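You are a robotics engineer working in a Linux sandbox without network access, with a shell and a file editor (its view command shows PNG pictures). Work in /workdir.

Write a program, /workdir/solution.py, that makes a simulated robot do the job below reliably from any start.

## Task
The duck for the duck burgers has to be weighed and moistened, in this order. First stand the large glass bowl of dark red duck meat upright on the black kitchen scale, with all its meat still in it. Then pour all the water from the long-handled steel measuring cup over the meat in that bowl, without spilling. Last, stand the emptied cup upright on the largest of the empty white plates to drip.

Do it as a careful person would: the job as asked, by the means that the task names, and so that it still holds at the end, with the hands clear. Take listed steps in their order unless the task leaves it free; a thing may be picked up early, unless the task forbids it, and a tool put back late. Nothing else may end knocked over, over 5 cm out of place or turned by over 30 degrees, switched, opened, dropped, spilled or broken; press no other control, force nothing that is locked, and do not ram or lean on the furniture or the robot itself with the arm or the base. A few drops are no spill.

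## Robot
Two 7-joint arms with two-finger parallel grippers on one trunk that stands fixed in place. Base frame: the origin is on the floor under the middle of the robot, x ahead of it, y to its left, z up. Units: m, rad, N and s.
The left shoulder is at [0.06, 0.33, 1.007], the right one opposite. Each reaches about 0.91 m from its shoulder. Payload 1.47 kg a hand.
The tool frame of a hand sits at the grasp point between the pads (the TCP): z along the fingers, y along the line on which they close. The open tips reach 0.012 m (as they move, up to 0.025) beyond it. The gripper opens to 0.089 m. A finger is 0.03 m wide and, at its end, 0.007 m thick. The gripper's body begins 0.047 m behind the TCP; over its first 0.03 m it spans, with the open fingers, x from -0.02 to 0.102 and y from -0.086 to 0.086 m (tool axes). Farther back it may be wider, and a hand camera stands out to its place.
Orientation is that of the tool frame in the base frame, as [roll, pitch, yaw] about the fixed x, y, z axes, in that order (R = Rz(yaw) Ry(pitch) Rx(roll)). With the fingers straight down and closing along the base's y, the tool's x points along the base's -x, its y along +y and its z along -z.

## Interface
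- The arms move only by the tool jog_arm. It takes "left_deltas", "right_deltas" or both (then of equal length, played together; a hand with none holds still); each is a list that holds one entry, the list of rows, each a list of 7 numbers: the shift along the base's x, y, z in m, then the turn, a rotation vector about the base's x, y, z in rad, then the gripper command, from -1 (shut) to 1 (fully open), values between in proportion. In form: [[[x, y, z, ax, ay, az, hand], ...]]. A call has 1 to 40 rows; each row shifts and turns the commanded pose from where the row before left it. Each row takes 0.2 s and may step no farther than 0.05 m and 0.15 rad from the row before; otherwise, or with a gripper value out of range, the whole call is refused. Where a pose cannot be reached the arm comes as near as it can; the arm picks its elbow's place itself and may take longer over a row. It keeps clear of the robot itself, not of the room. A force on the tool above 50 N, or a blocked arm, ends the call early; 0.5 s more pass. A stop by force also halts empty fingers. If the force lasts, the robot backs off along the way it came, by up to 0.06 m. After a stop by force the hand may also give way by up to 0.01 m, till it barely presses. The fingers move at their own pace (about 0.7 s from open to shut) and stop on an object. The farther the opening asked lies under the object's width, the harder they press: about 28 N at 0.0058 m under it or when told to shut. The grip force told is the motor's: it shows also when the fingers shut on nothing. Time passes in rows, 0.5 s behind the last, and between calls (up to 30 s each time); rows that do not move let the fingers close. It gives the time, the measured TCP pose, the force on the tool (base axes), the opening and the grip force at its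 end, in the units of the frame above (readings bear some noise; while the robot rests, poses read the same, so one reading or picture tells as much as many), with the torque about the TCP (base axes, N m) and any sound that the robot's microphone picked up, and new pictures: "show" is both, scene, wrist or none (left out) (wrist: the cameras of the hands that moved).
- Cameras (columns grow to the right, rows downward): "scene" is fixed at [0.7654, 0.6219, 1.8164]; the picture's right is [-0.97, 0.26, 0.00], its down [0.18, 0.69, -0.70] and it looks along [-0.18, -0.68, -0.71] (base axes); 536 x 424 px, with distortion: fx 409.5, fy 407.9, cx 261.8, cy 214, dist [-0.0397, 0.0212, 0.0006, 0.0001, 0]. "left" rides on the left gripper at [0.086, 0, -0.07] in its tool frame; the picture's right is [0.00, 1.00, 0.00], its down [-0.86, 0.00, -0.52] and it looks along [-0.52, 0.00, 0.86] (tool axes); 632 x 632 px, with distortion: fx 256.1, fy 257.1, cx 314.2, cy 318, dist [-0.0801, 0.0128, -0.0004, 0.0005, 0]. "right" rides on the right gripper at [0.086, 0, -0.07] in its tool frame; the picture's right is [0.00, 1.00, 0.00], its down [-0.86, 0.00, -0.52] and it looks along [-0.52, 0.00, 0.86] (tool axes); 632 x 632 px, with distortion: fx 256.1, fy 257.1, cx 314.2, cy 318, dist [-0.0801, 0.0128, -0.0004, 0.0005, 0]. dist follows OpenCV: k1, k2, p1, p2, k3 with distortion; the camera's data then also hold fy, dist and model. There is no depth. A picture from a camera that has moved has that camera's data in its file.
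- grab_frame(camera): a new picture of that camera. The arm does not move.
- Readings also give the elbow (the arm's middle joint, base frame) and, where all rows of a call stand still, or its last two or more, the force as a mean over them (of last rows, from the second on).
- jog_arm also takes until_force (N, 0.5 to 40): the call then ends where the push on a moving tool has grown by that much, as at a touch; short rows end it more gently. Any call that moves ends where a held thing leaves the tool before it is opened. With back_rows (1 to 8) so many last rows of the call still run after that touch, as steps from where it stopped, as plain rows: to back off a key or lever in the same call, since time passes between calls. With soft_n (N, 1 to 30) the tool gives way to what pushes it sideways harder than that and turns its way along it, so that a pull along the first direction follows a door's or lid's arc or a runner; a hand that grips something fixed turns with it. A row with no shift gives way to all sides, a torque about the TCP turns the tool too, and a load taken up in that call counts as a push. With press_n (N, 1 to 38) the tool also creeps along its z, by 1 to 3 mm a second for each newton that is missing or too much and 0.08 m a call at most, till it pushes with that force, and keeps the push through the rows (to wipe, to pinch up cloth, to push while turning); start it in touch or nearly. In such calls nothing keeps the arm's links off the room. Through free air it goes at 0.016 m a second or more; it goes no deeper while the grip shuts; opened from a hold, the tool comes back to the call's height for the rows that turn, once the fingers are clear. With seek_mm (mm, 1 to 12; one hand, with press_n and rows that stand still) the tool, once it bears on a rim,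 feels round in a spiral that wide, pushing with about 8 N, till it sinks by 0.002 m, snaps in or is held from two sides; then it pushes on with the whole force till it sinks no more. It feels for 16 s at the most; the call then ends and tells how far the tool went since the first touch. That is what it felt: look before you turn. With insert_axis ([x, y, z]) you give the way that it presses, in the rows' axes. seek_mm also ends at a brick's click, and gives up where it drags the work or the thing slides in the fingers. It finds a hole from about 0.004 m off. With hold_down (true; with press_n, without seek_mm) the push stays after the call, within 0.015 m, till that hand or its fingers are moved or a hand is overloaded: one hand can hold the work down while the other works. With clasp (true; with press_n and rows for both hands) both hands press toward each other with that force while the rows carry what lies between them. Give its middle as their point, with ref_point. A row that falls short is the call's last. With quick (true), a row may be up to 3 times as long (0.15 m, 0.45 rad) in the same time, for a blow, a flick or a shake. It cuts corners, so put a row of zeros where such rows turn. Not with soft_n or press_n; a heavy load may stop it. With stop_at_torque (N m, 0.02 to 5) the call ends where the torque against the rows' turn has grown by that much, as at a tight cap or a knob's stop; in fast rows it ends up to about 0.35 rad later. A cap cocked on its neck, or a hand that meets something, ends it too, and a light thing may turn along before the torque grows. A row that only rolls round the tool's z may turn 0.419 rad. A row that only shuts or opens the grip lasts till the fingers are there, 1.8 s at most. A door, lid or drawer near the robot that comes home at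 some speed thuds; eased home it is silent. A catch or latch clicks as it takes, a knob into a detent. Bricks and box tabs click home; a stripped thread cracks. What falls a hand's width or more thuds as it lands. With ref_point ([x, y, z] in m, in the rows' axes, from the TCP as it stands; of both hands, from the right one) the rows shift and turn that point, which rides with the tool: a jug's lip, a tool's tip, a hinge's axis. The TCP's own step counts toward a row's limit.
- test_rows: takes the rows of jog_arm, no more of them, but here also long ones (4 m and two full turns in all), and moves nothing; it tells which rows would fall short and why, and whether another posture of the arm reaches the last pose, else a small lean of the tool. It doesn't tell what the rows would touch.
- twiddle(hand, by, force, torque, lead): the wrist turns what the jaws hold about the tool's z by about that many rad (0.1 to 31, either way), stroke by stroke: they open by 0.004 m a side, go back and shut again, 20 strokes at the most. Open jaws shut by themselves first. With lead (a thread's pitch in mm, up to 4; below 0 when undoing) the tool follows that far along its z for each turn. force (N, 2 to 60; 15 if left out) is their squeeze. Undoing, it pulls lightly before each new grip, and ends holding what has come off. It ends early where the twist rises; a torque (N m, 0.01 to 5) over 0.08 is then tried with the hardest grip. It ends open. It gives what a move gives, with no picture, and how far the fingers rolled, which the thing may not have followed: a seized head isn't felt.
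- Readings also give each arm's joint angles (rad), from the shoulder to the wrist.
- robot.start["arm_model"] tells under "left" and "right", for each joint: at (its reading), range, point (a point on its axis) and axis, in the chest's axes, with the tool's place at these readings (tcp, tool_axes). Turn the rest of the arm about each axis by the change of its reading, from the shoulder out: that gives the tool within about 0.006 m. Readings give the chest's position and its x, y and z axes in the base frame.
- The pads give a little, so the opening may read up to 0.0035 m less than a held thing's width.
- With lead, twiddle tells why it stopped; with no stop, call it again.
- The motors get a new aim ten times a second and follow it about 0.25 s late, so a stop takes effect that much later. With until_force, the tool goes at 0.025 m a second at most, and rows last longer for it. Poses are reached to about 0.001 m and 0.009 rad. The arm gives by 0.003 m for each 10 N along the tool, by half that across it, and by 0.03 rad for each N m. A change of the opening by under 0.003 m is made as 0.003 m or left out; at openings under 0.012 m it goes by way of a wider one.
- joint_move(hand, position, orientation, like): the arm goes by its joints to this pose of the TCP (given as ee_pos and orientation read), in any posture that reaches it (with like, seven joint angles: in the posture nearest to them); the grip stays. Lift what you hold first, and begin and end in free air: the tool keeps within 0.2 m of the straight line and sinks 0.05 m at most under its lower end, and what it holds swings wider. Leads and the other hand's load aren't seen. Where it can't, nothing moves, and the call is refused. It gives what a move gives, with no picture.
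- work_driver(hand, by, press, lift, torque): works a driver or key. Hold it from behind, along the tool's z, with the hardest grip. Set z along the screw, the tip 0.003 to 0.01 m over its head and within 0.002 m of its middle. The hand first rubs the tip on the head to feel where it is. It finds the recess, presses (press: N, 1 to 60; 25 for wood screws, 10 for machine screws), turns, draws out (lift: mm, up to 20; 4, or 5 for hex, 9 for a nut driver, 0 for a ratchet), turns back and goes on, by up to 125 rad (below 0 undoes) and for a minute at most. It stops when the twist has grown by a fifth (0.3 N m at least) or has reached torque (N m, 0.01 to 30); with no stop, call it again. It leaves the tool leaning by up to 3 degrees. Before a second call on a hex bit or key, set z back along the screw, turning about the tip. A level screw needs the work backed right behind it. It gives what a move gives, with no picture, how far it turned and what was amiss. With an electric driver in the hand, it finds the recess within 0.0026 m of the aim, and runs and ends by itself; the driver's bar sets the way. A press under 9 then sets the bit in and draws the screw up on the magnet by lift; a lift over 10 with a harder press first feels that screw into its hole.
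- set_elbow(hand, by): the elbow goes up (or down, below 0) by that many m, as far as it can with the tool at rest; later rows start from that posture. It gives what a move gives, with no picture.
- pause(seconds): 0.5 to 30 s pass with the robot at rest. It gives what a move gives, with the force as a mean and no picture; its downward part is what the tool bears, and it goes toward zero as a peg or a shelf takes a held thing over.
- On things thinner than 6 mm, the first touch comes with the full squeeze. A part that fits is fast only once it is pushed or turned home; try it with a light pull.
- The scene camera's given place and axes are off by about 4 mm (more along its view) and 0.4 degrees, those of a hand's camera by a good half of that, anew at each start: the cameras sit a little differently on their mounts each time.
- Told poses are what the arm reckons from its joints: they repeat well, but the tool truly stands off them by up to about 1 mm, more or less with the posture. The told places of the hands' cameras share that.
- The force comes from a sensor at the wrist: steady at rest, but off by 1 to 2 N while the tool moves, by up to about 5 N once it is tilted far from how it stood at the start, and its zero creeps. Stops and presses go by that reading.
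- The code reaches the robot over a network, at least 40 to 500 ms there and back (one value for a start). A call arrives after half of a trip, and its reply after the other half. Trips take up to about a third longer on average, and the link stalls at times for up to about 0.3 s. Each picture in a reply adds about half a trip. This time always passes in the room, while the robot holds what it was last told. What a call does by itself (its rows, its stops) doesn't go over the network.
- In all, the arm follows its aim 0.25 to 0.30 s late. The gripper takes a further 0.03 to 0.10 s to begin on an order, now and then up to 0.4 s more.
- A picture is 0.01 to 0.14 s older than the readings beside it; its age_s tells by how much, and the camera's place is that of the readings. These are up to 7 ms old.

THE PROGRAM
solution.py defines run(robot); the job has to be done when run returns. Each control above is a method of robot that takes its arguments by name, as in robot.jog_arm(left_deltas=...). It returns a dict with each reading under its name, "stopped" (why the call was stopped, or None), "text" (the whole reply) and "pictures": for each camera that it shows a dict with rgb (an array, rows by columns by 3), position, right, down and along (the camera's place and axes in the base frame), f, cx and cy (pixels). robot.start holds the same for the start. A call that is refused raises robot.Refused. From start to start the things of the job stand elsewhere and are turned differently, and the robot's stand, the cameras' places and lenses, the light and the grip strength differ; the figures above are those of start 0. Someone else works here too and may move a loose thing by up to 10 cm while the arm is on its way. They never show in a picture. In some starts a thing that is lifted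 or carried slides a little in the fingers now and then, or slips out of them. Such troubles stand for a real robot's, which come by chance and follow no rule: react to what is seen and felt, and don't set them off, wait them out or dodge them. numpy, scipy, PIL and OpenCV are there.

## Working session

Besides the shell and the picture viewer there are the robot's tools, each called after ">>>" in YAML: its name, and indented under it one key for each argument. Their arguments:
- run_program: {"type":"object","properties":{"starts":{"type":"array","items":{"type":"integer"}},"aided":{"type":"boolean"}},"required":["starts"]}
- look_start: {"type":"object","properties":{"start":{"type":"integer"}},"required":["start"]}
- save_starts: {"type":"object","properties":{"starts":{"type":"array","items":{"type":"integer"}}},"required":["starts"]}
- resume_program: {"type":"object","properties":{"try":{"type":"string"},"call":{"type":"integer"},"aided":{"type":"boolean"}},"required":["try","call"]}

Start 0 reads:
time: 0.0
left_ee_pos: [0.2949, 0.1249, 1.2833]
left_orientation: [3.14, 0.0, -3.141]
left_wrist_force: [0.0, 0.0, 0.0]
left_ft_torque: [0.0, 0.0, 0.0]
left_width: 0.0888
left_grasp_force: 0.1
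left_joint angles: [0.775, -0.284, -0.038, 1.374, -0.012, 2.053, -2.41]
left_elbow: [0.0391, 0.354, 1.3029]
right_ee_pos: [0.2697, -0.5351, 1.2698]
right_orientation: [-3.142, -0.002, 3.141]
right_wrist_force: [0.0, 0.0, 0.0]
right_ft_torque: [0.0, 0.0, 0.0]
right_width: 0.0888
right_grasp_force: 0.1
right_joint angles: [-0.735, -0.374, -0.024, 1.499, -0.01, 2.018, 2.379]
right_elbow: [0.0159, -0.2921, 1.2988]
chest position: [-0.0001, 0.0, 1.0068]
chest axes: [[1.0, 0.0, 0.0], [0.0, 1.0, 0.0], [0.0, 0.0, 1.0]]
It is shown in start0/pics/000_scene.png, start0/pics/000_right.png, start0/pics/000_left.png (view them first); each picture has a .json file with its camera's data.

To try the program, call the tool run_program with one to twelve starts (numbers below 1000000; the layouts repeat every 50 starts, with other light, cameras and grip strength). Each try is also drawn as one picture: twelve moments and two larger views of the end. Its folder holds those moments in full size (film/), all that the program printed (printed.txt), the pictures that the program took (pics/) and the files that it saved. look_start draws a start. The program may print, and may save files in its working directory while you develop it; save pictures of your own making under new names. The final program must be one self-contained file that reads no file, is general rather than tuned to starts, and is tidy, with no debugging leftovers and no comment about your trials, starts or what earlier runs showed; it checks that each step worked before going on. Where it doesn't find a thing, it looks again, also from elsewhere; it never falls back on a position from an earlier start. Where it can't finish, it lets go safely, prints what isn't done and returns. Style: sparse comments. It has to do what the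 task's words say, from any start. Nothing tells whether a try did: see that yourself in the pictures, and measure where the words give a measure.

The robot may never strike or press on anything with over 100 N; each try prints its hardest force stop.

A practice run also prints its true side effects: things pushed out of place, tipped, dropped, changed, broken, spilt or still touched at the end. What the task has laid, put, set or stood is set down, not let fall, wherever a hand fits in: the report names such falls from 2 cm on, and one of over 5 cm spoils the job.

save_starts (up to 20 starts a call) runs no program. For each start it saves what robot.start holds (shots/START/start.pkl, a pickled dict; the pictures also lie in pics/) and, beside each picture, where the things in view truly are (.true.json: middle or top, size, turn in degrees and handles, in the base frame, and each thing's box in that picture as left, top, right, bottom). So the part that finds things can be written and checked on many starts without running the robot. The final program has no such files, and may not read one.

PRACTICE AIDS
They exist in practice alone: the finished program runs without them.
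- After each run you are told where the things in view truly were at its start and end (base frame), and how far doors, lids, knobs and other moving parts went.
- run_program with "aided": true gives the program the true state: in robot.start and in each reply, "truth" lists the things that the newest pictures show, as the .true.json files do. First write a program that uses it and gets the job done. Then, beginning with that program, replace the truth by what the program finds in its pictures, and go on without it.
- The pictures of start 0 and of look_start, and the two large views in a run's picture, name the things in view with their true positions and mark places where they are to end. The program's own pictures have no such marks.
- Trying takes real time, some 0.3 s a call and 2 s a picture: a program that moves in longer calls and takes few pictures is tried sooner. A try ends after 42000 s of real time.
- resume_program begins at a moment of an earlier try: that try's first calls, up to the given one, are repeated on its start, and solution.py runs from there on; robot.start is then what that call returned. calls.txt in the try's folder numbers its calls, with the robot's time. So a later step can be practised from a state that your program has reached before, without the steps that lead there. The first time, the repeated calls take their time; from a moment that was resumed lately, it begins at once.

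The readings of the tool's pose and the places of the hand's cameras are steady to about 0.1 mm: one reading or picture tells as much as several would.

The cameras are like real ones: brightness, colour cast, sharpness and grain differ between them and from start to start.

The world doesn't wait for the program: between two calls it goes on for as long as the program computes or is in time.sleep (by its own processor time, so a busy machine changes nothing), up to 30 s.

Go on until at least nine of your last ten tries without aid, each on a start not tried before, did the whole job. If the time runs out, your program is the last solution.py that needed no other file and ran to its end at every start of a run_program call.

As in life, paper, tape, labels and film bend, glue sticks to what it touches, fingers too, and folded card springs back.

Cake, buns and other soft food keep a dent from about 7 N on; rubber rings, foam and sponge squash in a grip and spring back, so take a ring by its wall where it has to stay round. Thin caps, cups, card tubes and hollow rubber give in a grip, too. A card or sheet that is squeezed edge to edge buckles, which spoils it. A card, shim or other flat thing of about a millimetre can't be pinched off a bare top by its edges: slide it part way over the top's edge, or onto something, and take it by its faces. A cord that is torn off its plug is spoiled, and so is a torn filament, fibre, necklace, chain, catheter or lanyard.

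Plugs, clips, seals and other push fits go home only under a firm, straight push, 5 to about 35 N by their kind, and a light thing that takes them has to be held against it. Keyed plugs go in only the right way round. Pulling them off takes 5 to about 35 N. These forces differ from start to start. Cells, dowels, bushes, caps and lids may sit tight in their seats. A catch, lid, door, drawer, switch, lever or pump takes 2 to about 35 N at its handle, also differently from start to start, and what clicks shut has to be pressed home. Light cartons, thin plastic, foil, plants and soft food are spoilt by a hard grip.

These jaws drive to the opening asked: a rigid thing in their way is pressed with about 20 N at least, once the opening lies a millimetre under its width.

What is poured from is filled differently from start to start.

```bash
cd /workdir && ls -laR . | head -50 && cat start0/pics/*.json; nproc; python3 -c "import sys,cv2,scipy,numpy;print(sys.version,cv2.__version__,scipy.__version__,numpy.__version__)"; pip list 2>/dev/null
```

```text
.:
total 16
drwxr-xr-x  4 agent agent 4096 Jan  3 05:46 .
drwxr-xr-x 22 root  root  4096 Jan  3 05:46 ..
drwxr-xr-x  2 agent agent 4096 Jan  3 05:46 pics
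drwxr-xr-x  3 agent agent 4096 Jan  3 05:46 start0

./pics:
total 8
drwxr-xr-x 2 agent agent 4096 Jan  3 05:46 .
drwxr-xr-x 4 agent agent 4096 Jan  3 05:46 ..

./start0:
total 12
drwxr-xr-x 3 agent agent 4096 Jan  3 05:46 .
drwxr-xr-x 4 agent agent 4096 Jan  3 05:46 ..
drwxr-xr-x 2 agent agent 4096 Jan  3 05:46 pics

./start0/pics:
total 1364
drwxr-xr-x 2 agent agent   4096 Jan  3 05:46 .
drwxr-xr-x 3 agent agent   4096 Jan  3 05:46 ..
-rw-r--r-- 1 agent agent    270 Jan  1  1970 000_left.json
-rw-r--r-- 1 agent agent 581246 Jan  1  1970 000_left.png
-rw-r--r-- 1 agent agent    273 Jan  1  1970 000_right.json
-rw-r--r-- 1 agent agent 447810 Jan  1  1970 000_right.png
-rw-r--r-- 1 agent agent    274 Jan  1  1970 000_scene.json
-rw-r--r-- 1 agent agent 341620 Jan  1  1970 000_scene.png
{"position": [0.2107, 0.1252, 1.3525], "right": [0.0004, 1.0, 0.0003], "down": [0.8555, -0.0006, 0.5178], "along": [0.5178, 0.0, -0.8555], "f": 256.1, "cx": 314.2, "cy": 318.0, "fy": 257.1, "dist": [-0.0801, 0.0128, -0.0004, 0.0005, 0], "model": "radial", "age_s": 0.04}{"position": [0.1833, -0.5345, 1.3405], "right": [-0.0008, 1.0, -0.0005], "down": [0.8563, 0.0009, 0.5166], "along": [0.5166, 0.0, -0.8563], "f": 256.1, "cx": 314.2, "cy": 318.0, "fy": 257.1, "dist": [-0.0801, 0.0128, -0.0004, 0.0005, 0], "model": "radial", "age_s": 0.044}{"position": [0.7654, 0.6219, 1.8164], "right": [-0.9666, 0.2562, 0.0], "down": [0.1818, 0.686, -0.7045], "along": [-0.1805, -0.681, -0.7097], "f": 409.5, "cx": 261.8, "cy": 214.0, "fy": 407.9, "dist": [-0.0397, 0.0212, 0.0006, 0.0001, 0], "model": "radial", "age_s": 0.017}2
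3.13.15 (main, Aug  5 2026, 12:25:43) [GCC 15.3.0] 4.12.0 1.16.1 2.3.5
```

View /workdir/start0/pics/000_scene.png

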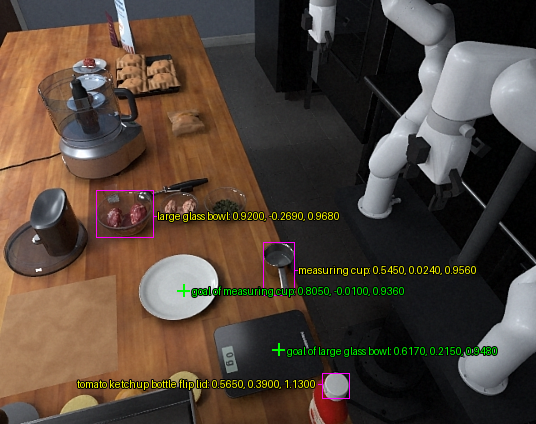

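View /workdir/start0/pics/000_right.png

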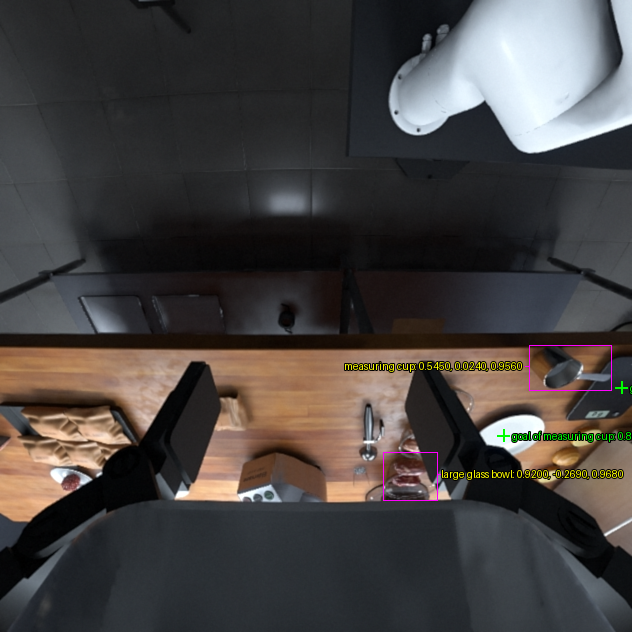

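View /workdir/start0/pics/000_left.png

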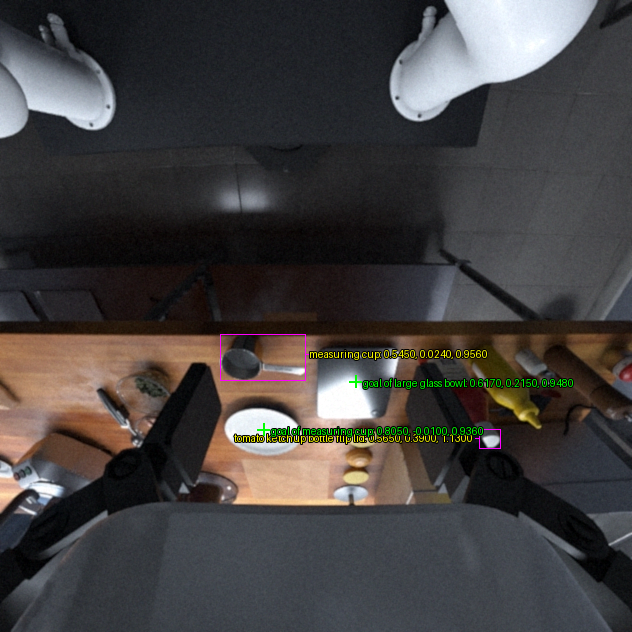

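>>> save_starts:
  starts: [0,1,2,3,4,5,6,7,8,9,10,11,12,13,14,15,16,17,18,19]

```text
shots/0: start.pkl, pics/000_scene.true.json, pics/000_right.true.json, pics/000_left.true.json
shots/1: start.pkl, pics/000_scene.true.json, pics/000_right.true.json, pics/000_left.true.json
shots/2: start.pkl, pics/000_scene.true.json, pics/000_right.true.json, pics/000_left.true.json
shots/3: start.pkl, pics/000_scene.true.json, pics/000_right.true.json, pics/000_left.true.json
shots/4: start.pkl, pics/000_scene.true.json, pics/000_right.true.json, pics/000_left.true.json
shots/5: start.pkl, pics/000_scene.true.json, pics/000_right.true.json, pics/000_left.true.json
shots/6: start.pkl, pics/000_scene.true.json, pics/000_right.true.json, pics/000_left.true.json
shots/7: start.pkl, pics/000_scene.true.json, pics/000_right.true.json, pics/000_left.true.json
shots/8: start.pkl, pics/000_scene.true.json, pics/000_right.true.json, pics/000_left.true.json
shots/9: start.pkl, pics/000_scene.true.json, pics/000_right.true.json, pics/000_left.true.json
shots/10: start.pkl, pics/000_scene.true.json, pics/000_right.true.json, pics/000_left.true.json
shots/11: start.pkl, pics/000_scene.true.json, pics/000_right.true.json, pics/000_left.true.json
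shots/12: start.pkl, pics/000_scene.true.json, pics/000_right.true.json, pics/000_left.true.json
shots/13: start.pkl, pics/000_scene.true.json, pics/000_right.true.json, pics/000_left.true.json
shots/14: start.pkl, pics/000_scene.true.json, pics/000_right.true.json, pics/000_left.true.json
shots/15: start.pkl, pics/000_scene.true.json, pics/000_right.true.json, pics/000_left.true.json
shots/16: start.pkl, pics/000_scene.true.json, pics/000_right.true.json, pics/000_left.true.json
shots/17: start.pkl, pics/000_scene.true.json, pics/000_right.true.json, pics/000_left.true.json
shots/18: start.pkl, pics/000_scene.true.json, pics/000_right.true.json, pics/000_left.true.json
shots/19: start.pkl, pics/000_scene.true.json, pics/000_right.true.json, pics/000_left.true.json
```

```bash
cd /workdir && ls shots/0 shots/0/pics; cat shots/0/pics/*.true.json; python3 -c "
import pickle
d=pickle.load(open('shots/0/start.pkl','rb'))
for k,v in d.items():
    if k=='pictures':
        for c,p in v.items(): print(c,{a:(b if a!='rgb' else b.shape) for a,b in p.items()})
    else: print(k,repr(v))
"
```

```text
shots/0:
pics
start.pkl

shots/0/pics:
000_left.json
000_left.png
000_left.true.json
000_right.json
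000_right.png
000_right.true.json
000_scene.json
000_scene.png
000_scene.true.json
{"time_s": 0.0, "things": [{"name": "large glass bowl", "centre": [0.92, -0.269, 0.968], "size": [0.156, 0.152, 0.076], "yaw": 90.0, "tilt": 0, "foot_top_z": [0.93, 1.006]}, {"name": "kitchen scale pan", "top": [0.617, 0.215, 0.948], "size": [0.146, 0.14], "yaw": 90.0}, {"name": "measuring cup", "centre": [0.545, 0.024, 0.956], "size": [0.165, 0.078, 0.052], "yaw": 83.0, "tilt": 0, "foot_top_z": [0.93, 0.982], "handles": [[0.551, 0.072, 0.98]], "box": [220, 334, 305, 380]}, {"name": "side plate", "top": [0.805, -0.01, 0.936], "size": [0.117, 0.117], "yaw": 70.0}, {"name": "tomato ketchup bottle flip lid", "centre": [0.565, 0.39, 1.13], "handles": [[0.587, 0.39, 1.127]], "moves": "turns", "axis": [0.0, -1.0, 0.0], "pivot": [0.545, 0.39, 1.127], "now": -0.0, "shut_open": [0.0, 150.0], "box": [479, 429, 500, 448]}]}{"time_s": 0.0, "things": [{"name": "large glass bowl", "centre": [0.92, -0.269, 0.968], "size": [0.156, 0.152, 0.076], "yaw": 90.0, "tilt": 0, "foot_top_z": [0.93, 1.006], "box": [383, 452, 437, 500]}, {"name": "kitchen scale pan", "top": [0.617, 0.215, 0.948], "size": [0.146, 0.14], "yaw": 90.0}, {"name": "measuring cup", "centre": [0.545, 0.024, 0.956], "size": [0.165, 0.078, 0.052], "yaw": 83.0, "tilt": 0, "foot_top_z": [0.93, 0.982], "handles": [[0.551, 0.072, 0.98]], "box": [529, 345, 611, 390]}, {"name": "side plate", "top": [0.805, -0.01, 0.936], "size": [0.117, 0.117], "yaw": 70.0}, {"name": "tomato ketchup bottle flip lid", "centre": [0.565, 0.39, 1.13], "handles": [[0.587, 0.39, 1.127]], "moves": "turns", "axis": [0.0, -1.0, 0.0], "pivot": [0.545, 0.39, 1.127], "now": -0.0, "shut_open": [0.0, 150.0]}]}{"time_s": 0.0, "things": [{"name": "large glass bowl", "centre": [0.92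, -0.269, 0.968], "size": [0.156, 0.152, 0.076], "yaw": 90.0, "tilt": 0, "foot_top_z": [0.93, 1.006], "box": [96, 190, 153, 237]}, {"name": "kitchen scale pan", "top": [0.617, 0.215, 0.948], "size": [0.146, 0.14], "yaw": 90.0}, {"name": "measuring cup", "centre": [0.545, 0.024, 0.956], "size": [0.165, 0.078, 0.052], "yaw": 83.0, "tilt": 0, "foot_top_z": [0.93, 0.982], "handles": [[0.551, 0.072, 0.98]], "box": [263, 242, 294, 295]}, {"name": "side plate", "top": [0.805, -0.01, 0.936], "size": [0.117, 0.117], "yaw": 70.0}, {"name": "tomato ketchup bottle flip lid", "centre": [0.565, 0.39, 1.13], "handles": [[0.587, 0.39, 1.127]], "moves": "turns", "axis": [0.0, -1.0, 0.0], "pivot": [0.545, 0.39, 1.127], "now": -0.0, "shut_open": [0.0, 150.0], "box": [322, 373, 349, 398]}]}stopped None
text 'time: 0.0\nleft_ee_pos: [0.2949, 0.1249, 1.2833]\nleft_orientation: [3.14, 0.0, -3.141]\nleft_wrist_force: [0.0, 0.0, 0.0]\nleft_ft_torque: [0.0, 0.0, 0.0]\nleft_width: 0.0888\nleft_grasp_force: 0.1\nleft_joint angles: [0.775, -0.284, -0.038, 1.374, -0.012, 2.053, -2.41]\nleft_elbow: [0.0391, 0.354, 1.3029]\nright_ee_pos: [0.2697, -0.5351, 1.2698]\nright_orientation: [-3.142, -0.002, 3.141]\nright_wrist_force: [0.0, 0.0, 0.0]\nright_ft_torque: [0.0, 0.0, 0.0]\nright_width: 0.0888\nright_grasp_force: 0.1\nright_joint angles: [-0.735, -0.374, -0.024, 1.499, -0.01, 2.018, 2.379]\nright_elbow: [0.0159, -0.2921, 1.2988]\nchest position: [-0.0001, 0.0, 1.0068]\nchest axes: [[1.0, 0.0, 0.0], [0.0, 1.0, 0.0], [0.0, 0.0, 1.0]]'
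time 0.0
left_ee_pos [0.2949, 0.1249, 1.2833]
left_orientation [3.14, 0.0, -3.141]
left_wrist_force [0.0, 0.0, 0.0]
left_ft_torque [0.0, 0.0, 0.0]
left_width 0.0888
left_grasp_force 0.1
left_joint angles [0.775, -0.284, -0.038, 1.374, -0.012, 2.053, -2.41]
left_elbow [0.0391, 0.354, 1.3029]
right_ee_pos [0.2697, -0.5351, 1.2698]
right_orientation [-3.142, -0.002, 3.141]
right_wrist_force [0.0, 0.0, 0.0]
right_ft_torque [0.0, 0.0, 0.0]
right_width 0.0888
right_grasp_force 0.1
right_joint angles [-0.735, -0.374, -0.024, 1.499, -0.01, 2.018, 2.379]
right_elbow [0.0159, -0.2921, 1.2988]
chest position [-0.0001, 0.0, 1.0068]
chest axes [[1.0, 0.0, 0.0], [0.0, 1.0, 0.0], [0.0, 0.0, 1.0]]
scene {'position': array([0.7654, 0.6219, 1.8164]), 'right': array([-0.9666,  0.2562,  0.    ]), 'down': array([ 0.1818,  0.686 , -0.7045]), 'along': array([-0.1805, -0.681 , -0.7097]), 'f': 409.5, 'cx': 261.8, 'cy': 214.0, 'fy': 407.9, 'dist': array([-0.0397,  0.0212,  0.0006,  0.0001,  0.    ]), 'model': 'radial', 'age_s': 0.017, 'rgb': (424, 536, 3)}
right {'position': array([ 0.1833, -0.5345,  1.3405]), 'right': array([-8.e-04,  1.e+00, -5.e-04]), 'down': array([0.8563, 0.0009, 0.5166]), 'along': array([ 0.5166,  0.    , -0.8563]), 'f': 256.1, 'cx': 314.2, 'cy': 318.0, 'fy': 257.1, 'dist': array([-0.0801,  0.0128, -0.0004,  0.0005,  0.    ]), 'model': 'radial', 'age_s': 0.044, 'rgb': (632, 632, 3)}
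left {'position': array([0.2107, 0.1252, 1.3525]), 'right': array([4.e-04, 1.e+00, 3.e-04]), 'down': array([ 8.555e-01, -6.000e-04,  5.178e-01]), 'along': array([ 0.5178,  0.    , -0.8555]), 'f': 256.1, 'cx': 314.2, 'cy': 318.0, 'fy': 257.1, 'dist': array([-0.0801,  0.0128, -0.0004,  0.0005,  0.    ]), 'model': 'radial', 'age_s': 0.04, 'rgb': (632, 632, 3)}
arm_model {'left': {'at': [0.77528, -0.28449, -0.03892, 1.37427, -0.01292, 2.05268, -2.41013], 'range': [[-3.05433, 3.05433], [-2.02458, 2.05949], [-3.05433, 3.05433], [-0.05236, 3.15905], [-3.05433, 3.05433], [-1.65806, 3.10669], [-3.05433, 3.05433]], 'point': [[0.06, 0.33, 0.0], [0.06, 0.33, 0.0], [0.0013, 0.3876, 0.2812], [0.0386, 0.3538, 0.2959], [0.2385, 0.1755, 0.5231], [0.2385, 0.1755, 0.5231], [0.2949, 0.1248, 0.426]], 'axis': [[0.0, 0.0, -1.0], [0.7, 0.7142, 0.0], [0.2005, -0.1965, -0.9598], [0.6727, 0.7398, -0.0109], [-0.6594, 0.5927, -0.4625], [0.6683, 0.7439, 0.0006], [0.0005, -0.0012, 1.0]], 'slides': [False, False, False, False, False, False, False], 'tcp': [0.2949, 0.125, 0.2762], 'tool_axes': [[-1.0, 0.0004, 0.0005], [0.0004, 1.0, 0.0012], [-0.0005, 0.0012, -1.0]]}, 'right': {'at': [-0.73426, -0.37385, -0.02409, 1.49854, -0.01065, 2.0183, 2.37976], 'range': [[-3.05433, 3.05433], [-2.02458, 2.05949], [-3.05433, 3.05433], [-0.05236, 3.15905], [-3.05433, 3.05433], [-1.65806, 3.10669], [-3.05433, 3.05433]], 'point': [[0.06, -0.33, 0.0], [0.06, -0.33, 0.0], [-0.0194, -0.2583, 0.2728], [0.016, -0.292, 0.2919], [0.2151, -0.4825, 0.5096], [0.2151, -0.4825, 0.5096], [0.2699, -0.5349, 0.4125]], 'axis': [[0.0, 0.0, 1.0], [0.67, 0.7423, 0.0], [-0.2711, 0.2447, 0.9309], [0.6865, 0.7271, 0.0088], [0.6534, -0.6221, 0.4314], [0.6898, 0.724, -0.0008], [-0.0016, 0.0004, -1.0]], 'slides': [False, False, False, False, False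, False, False], 'tcp': [0.2697, -0.5349, 0.2627], 'tool_axes': [[-1.0, -0.0007, 0.0016], [-0.0007, 1.0, 0.0004], [-0.0016, 0.0004, -1.0]]}}
```

>>> save_starts:
  starts: [20,21,22,23,24,25,26,27,28,29,30,31,32,33,34,35,36,37,38,39]

```text
shots/20: start.pkl, pics/000_scene.true.json, pics/000_right.true.json, pics/000_left.true.json
shots/21: start.pkl, pics/000_scene.true.json, pics/000_right.true.json, pics/000_left.true.json
shots/22: start.pkl, pics/000_scene.true.json, pics/000_right.true.json, pics/000_left.true.json
shots/23: start.pkl, pics/000_scene.true.json, pics/000_right.true.json, pics/000_left.true.json
shots/24: start.pkl, pics/000_scene.true.json, pics/000_right.true.json, pics/000_left.true.json
shots/25: start.pkl, pics/000_scene.true.json, pics/000_right.true.json, pics/000_left.true.json
shots/26: start.pkl, pics/000_scene.true.json, pics/000_right.true.json, pics/000_left.true.json
shots/27: start.pkl, pics/000_scene.true.json, pics/000_right.true.json, pics/000_left.true.json
shots/28: start.pkl, pics/000_scene.true.json, pics/000_right.true.json, pics/000_left.true.json
shots/29: start.pkl, pics/000_scene.true.json, pics/000_right.true.json, pics/000_left.true.json
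shots/30: start.pkl, pics/000_scene.true.json, pics/000_right.true.json, pics/000_left.true.json
shots/31: start.pkl, pics/000_scene.true.json, pics/000_right.true.json, pics/000_left.true.json
shots/32: start.pkl, pics/000_scene.true.json, pics/000_right.true.json, pics/000_left.true.json
shots/33: start.pkl, pics/000_scene.true.json, pics/000_right.true.json, pics/000_left.true.json
shots/34: start.pkl, pics/000_scene.true.json, pics/000_right.true.json, pics/000_left.true.json
shots/35: start.pkl, pics/000_scene.true.json, pics/000_right.true.json, pics/000_left.true.json
shots/36: start.pkl, pics/000_scene.true.json, pics/000_right.true.json, pics/000_left.true.json
shots/37: start.pkl, pics/000_scene.true.json, pics/000_right.true.json, pics/000_left.true.json
shots/38: start.pkl, pics/000_scene.true.json, pics/000_right.true.json, pics/000_left.true.json
shots/39: start.pkl, pics/000_scene.true.json, pics/000_right.true.json, pics/000_left.true.json
```

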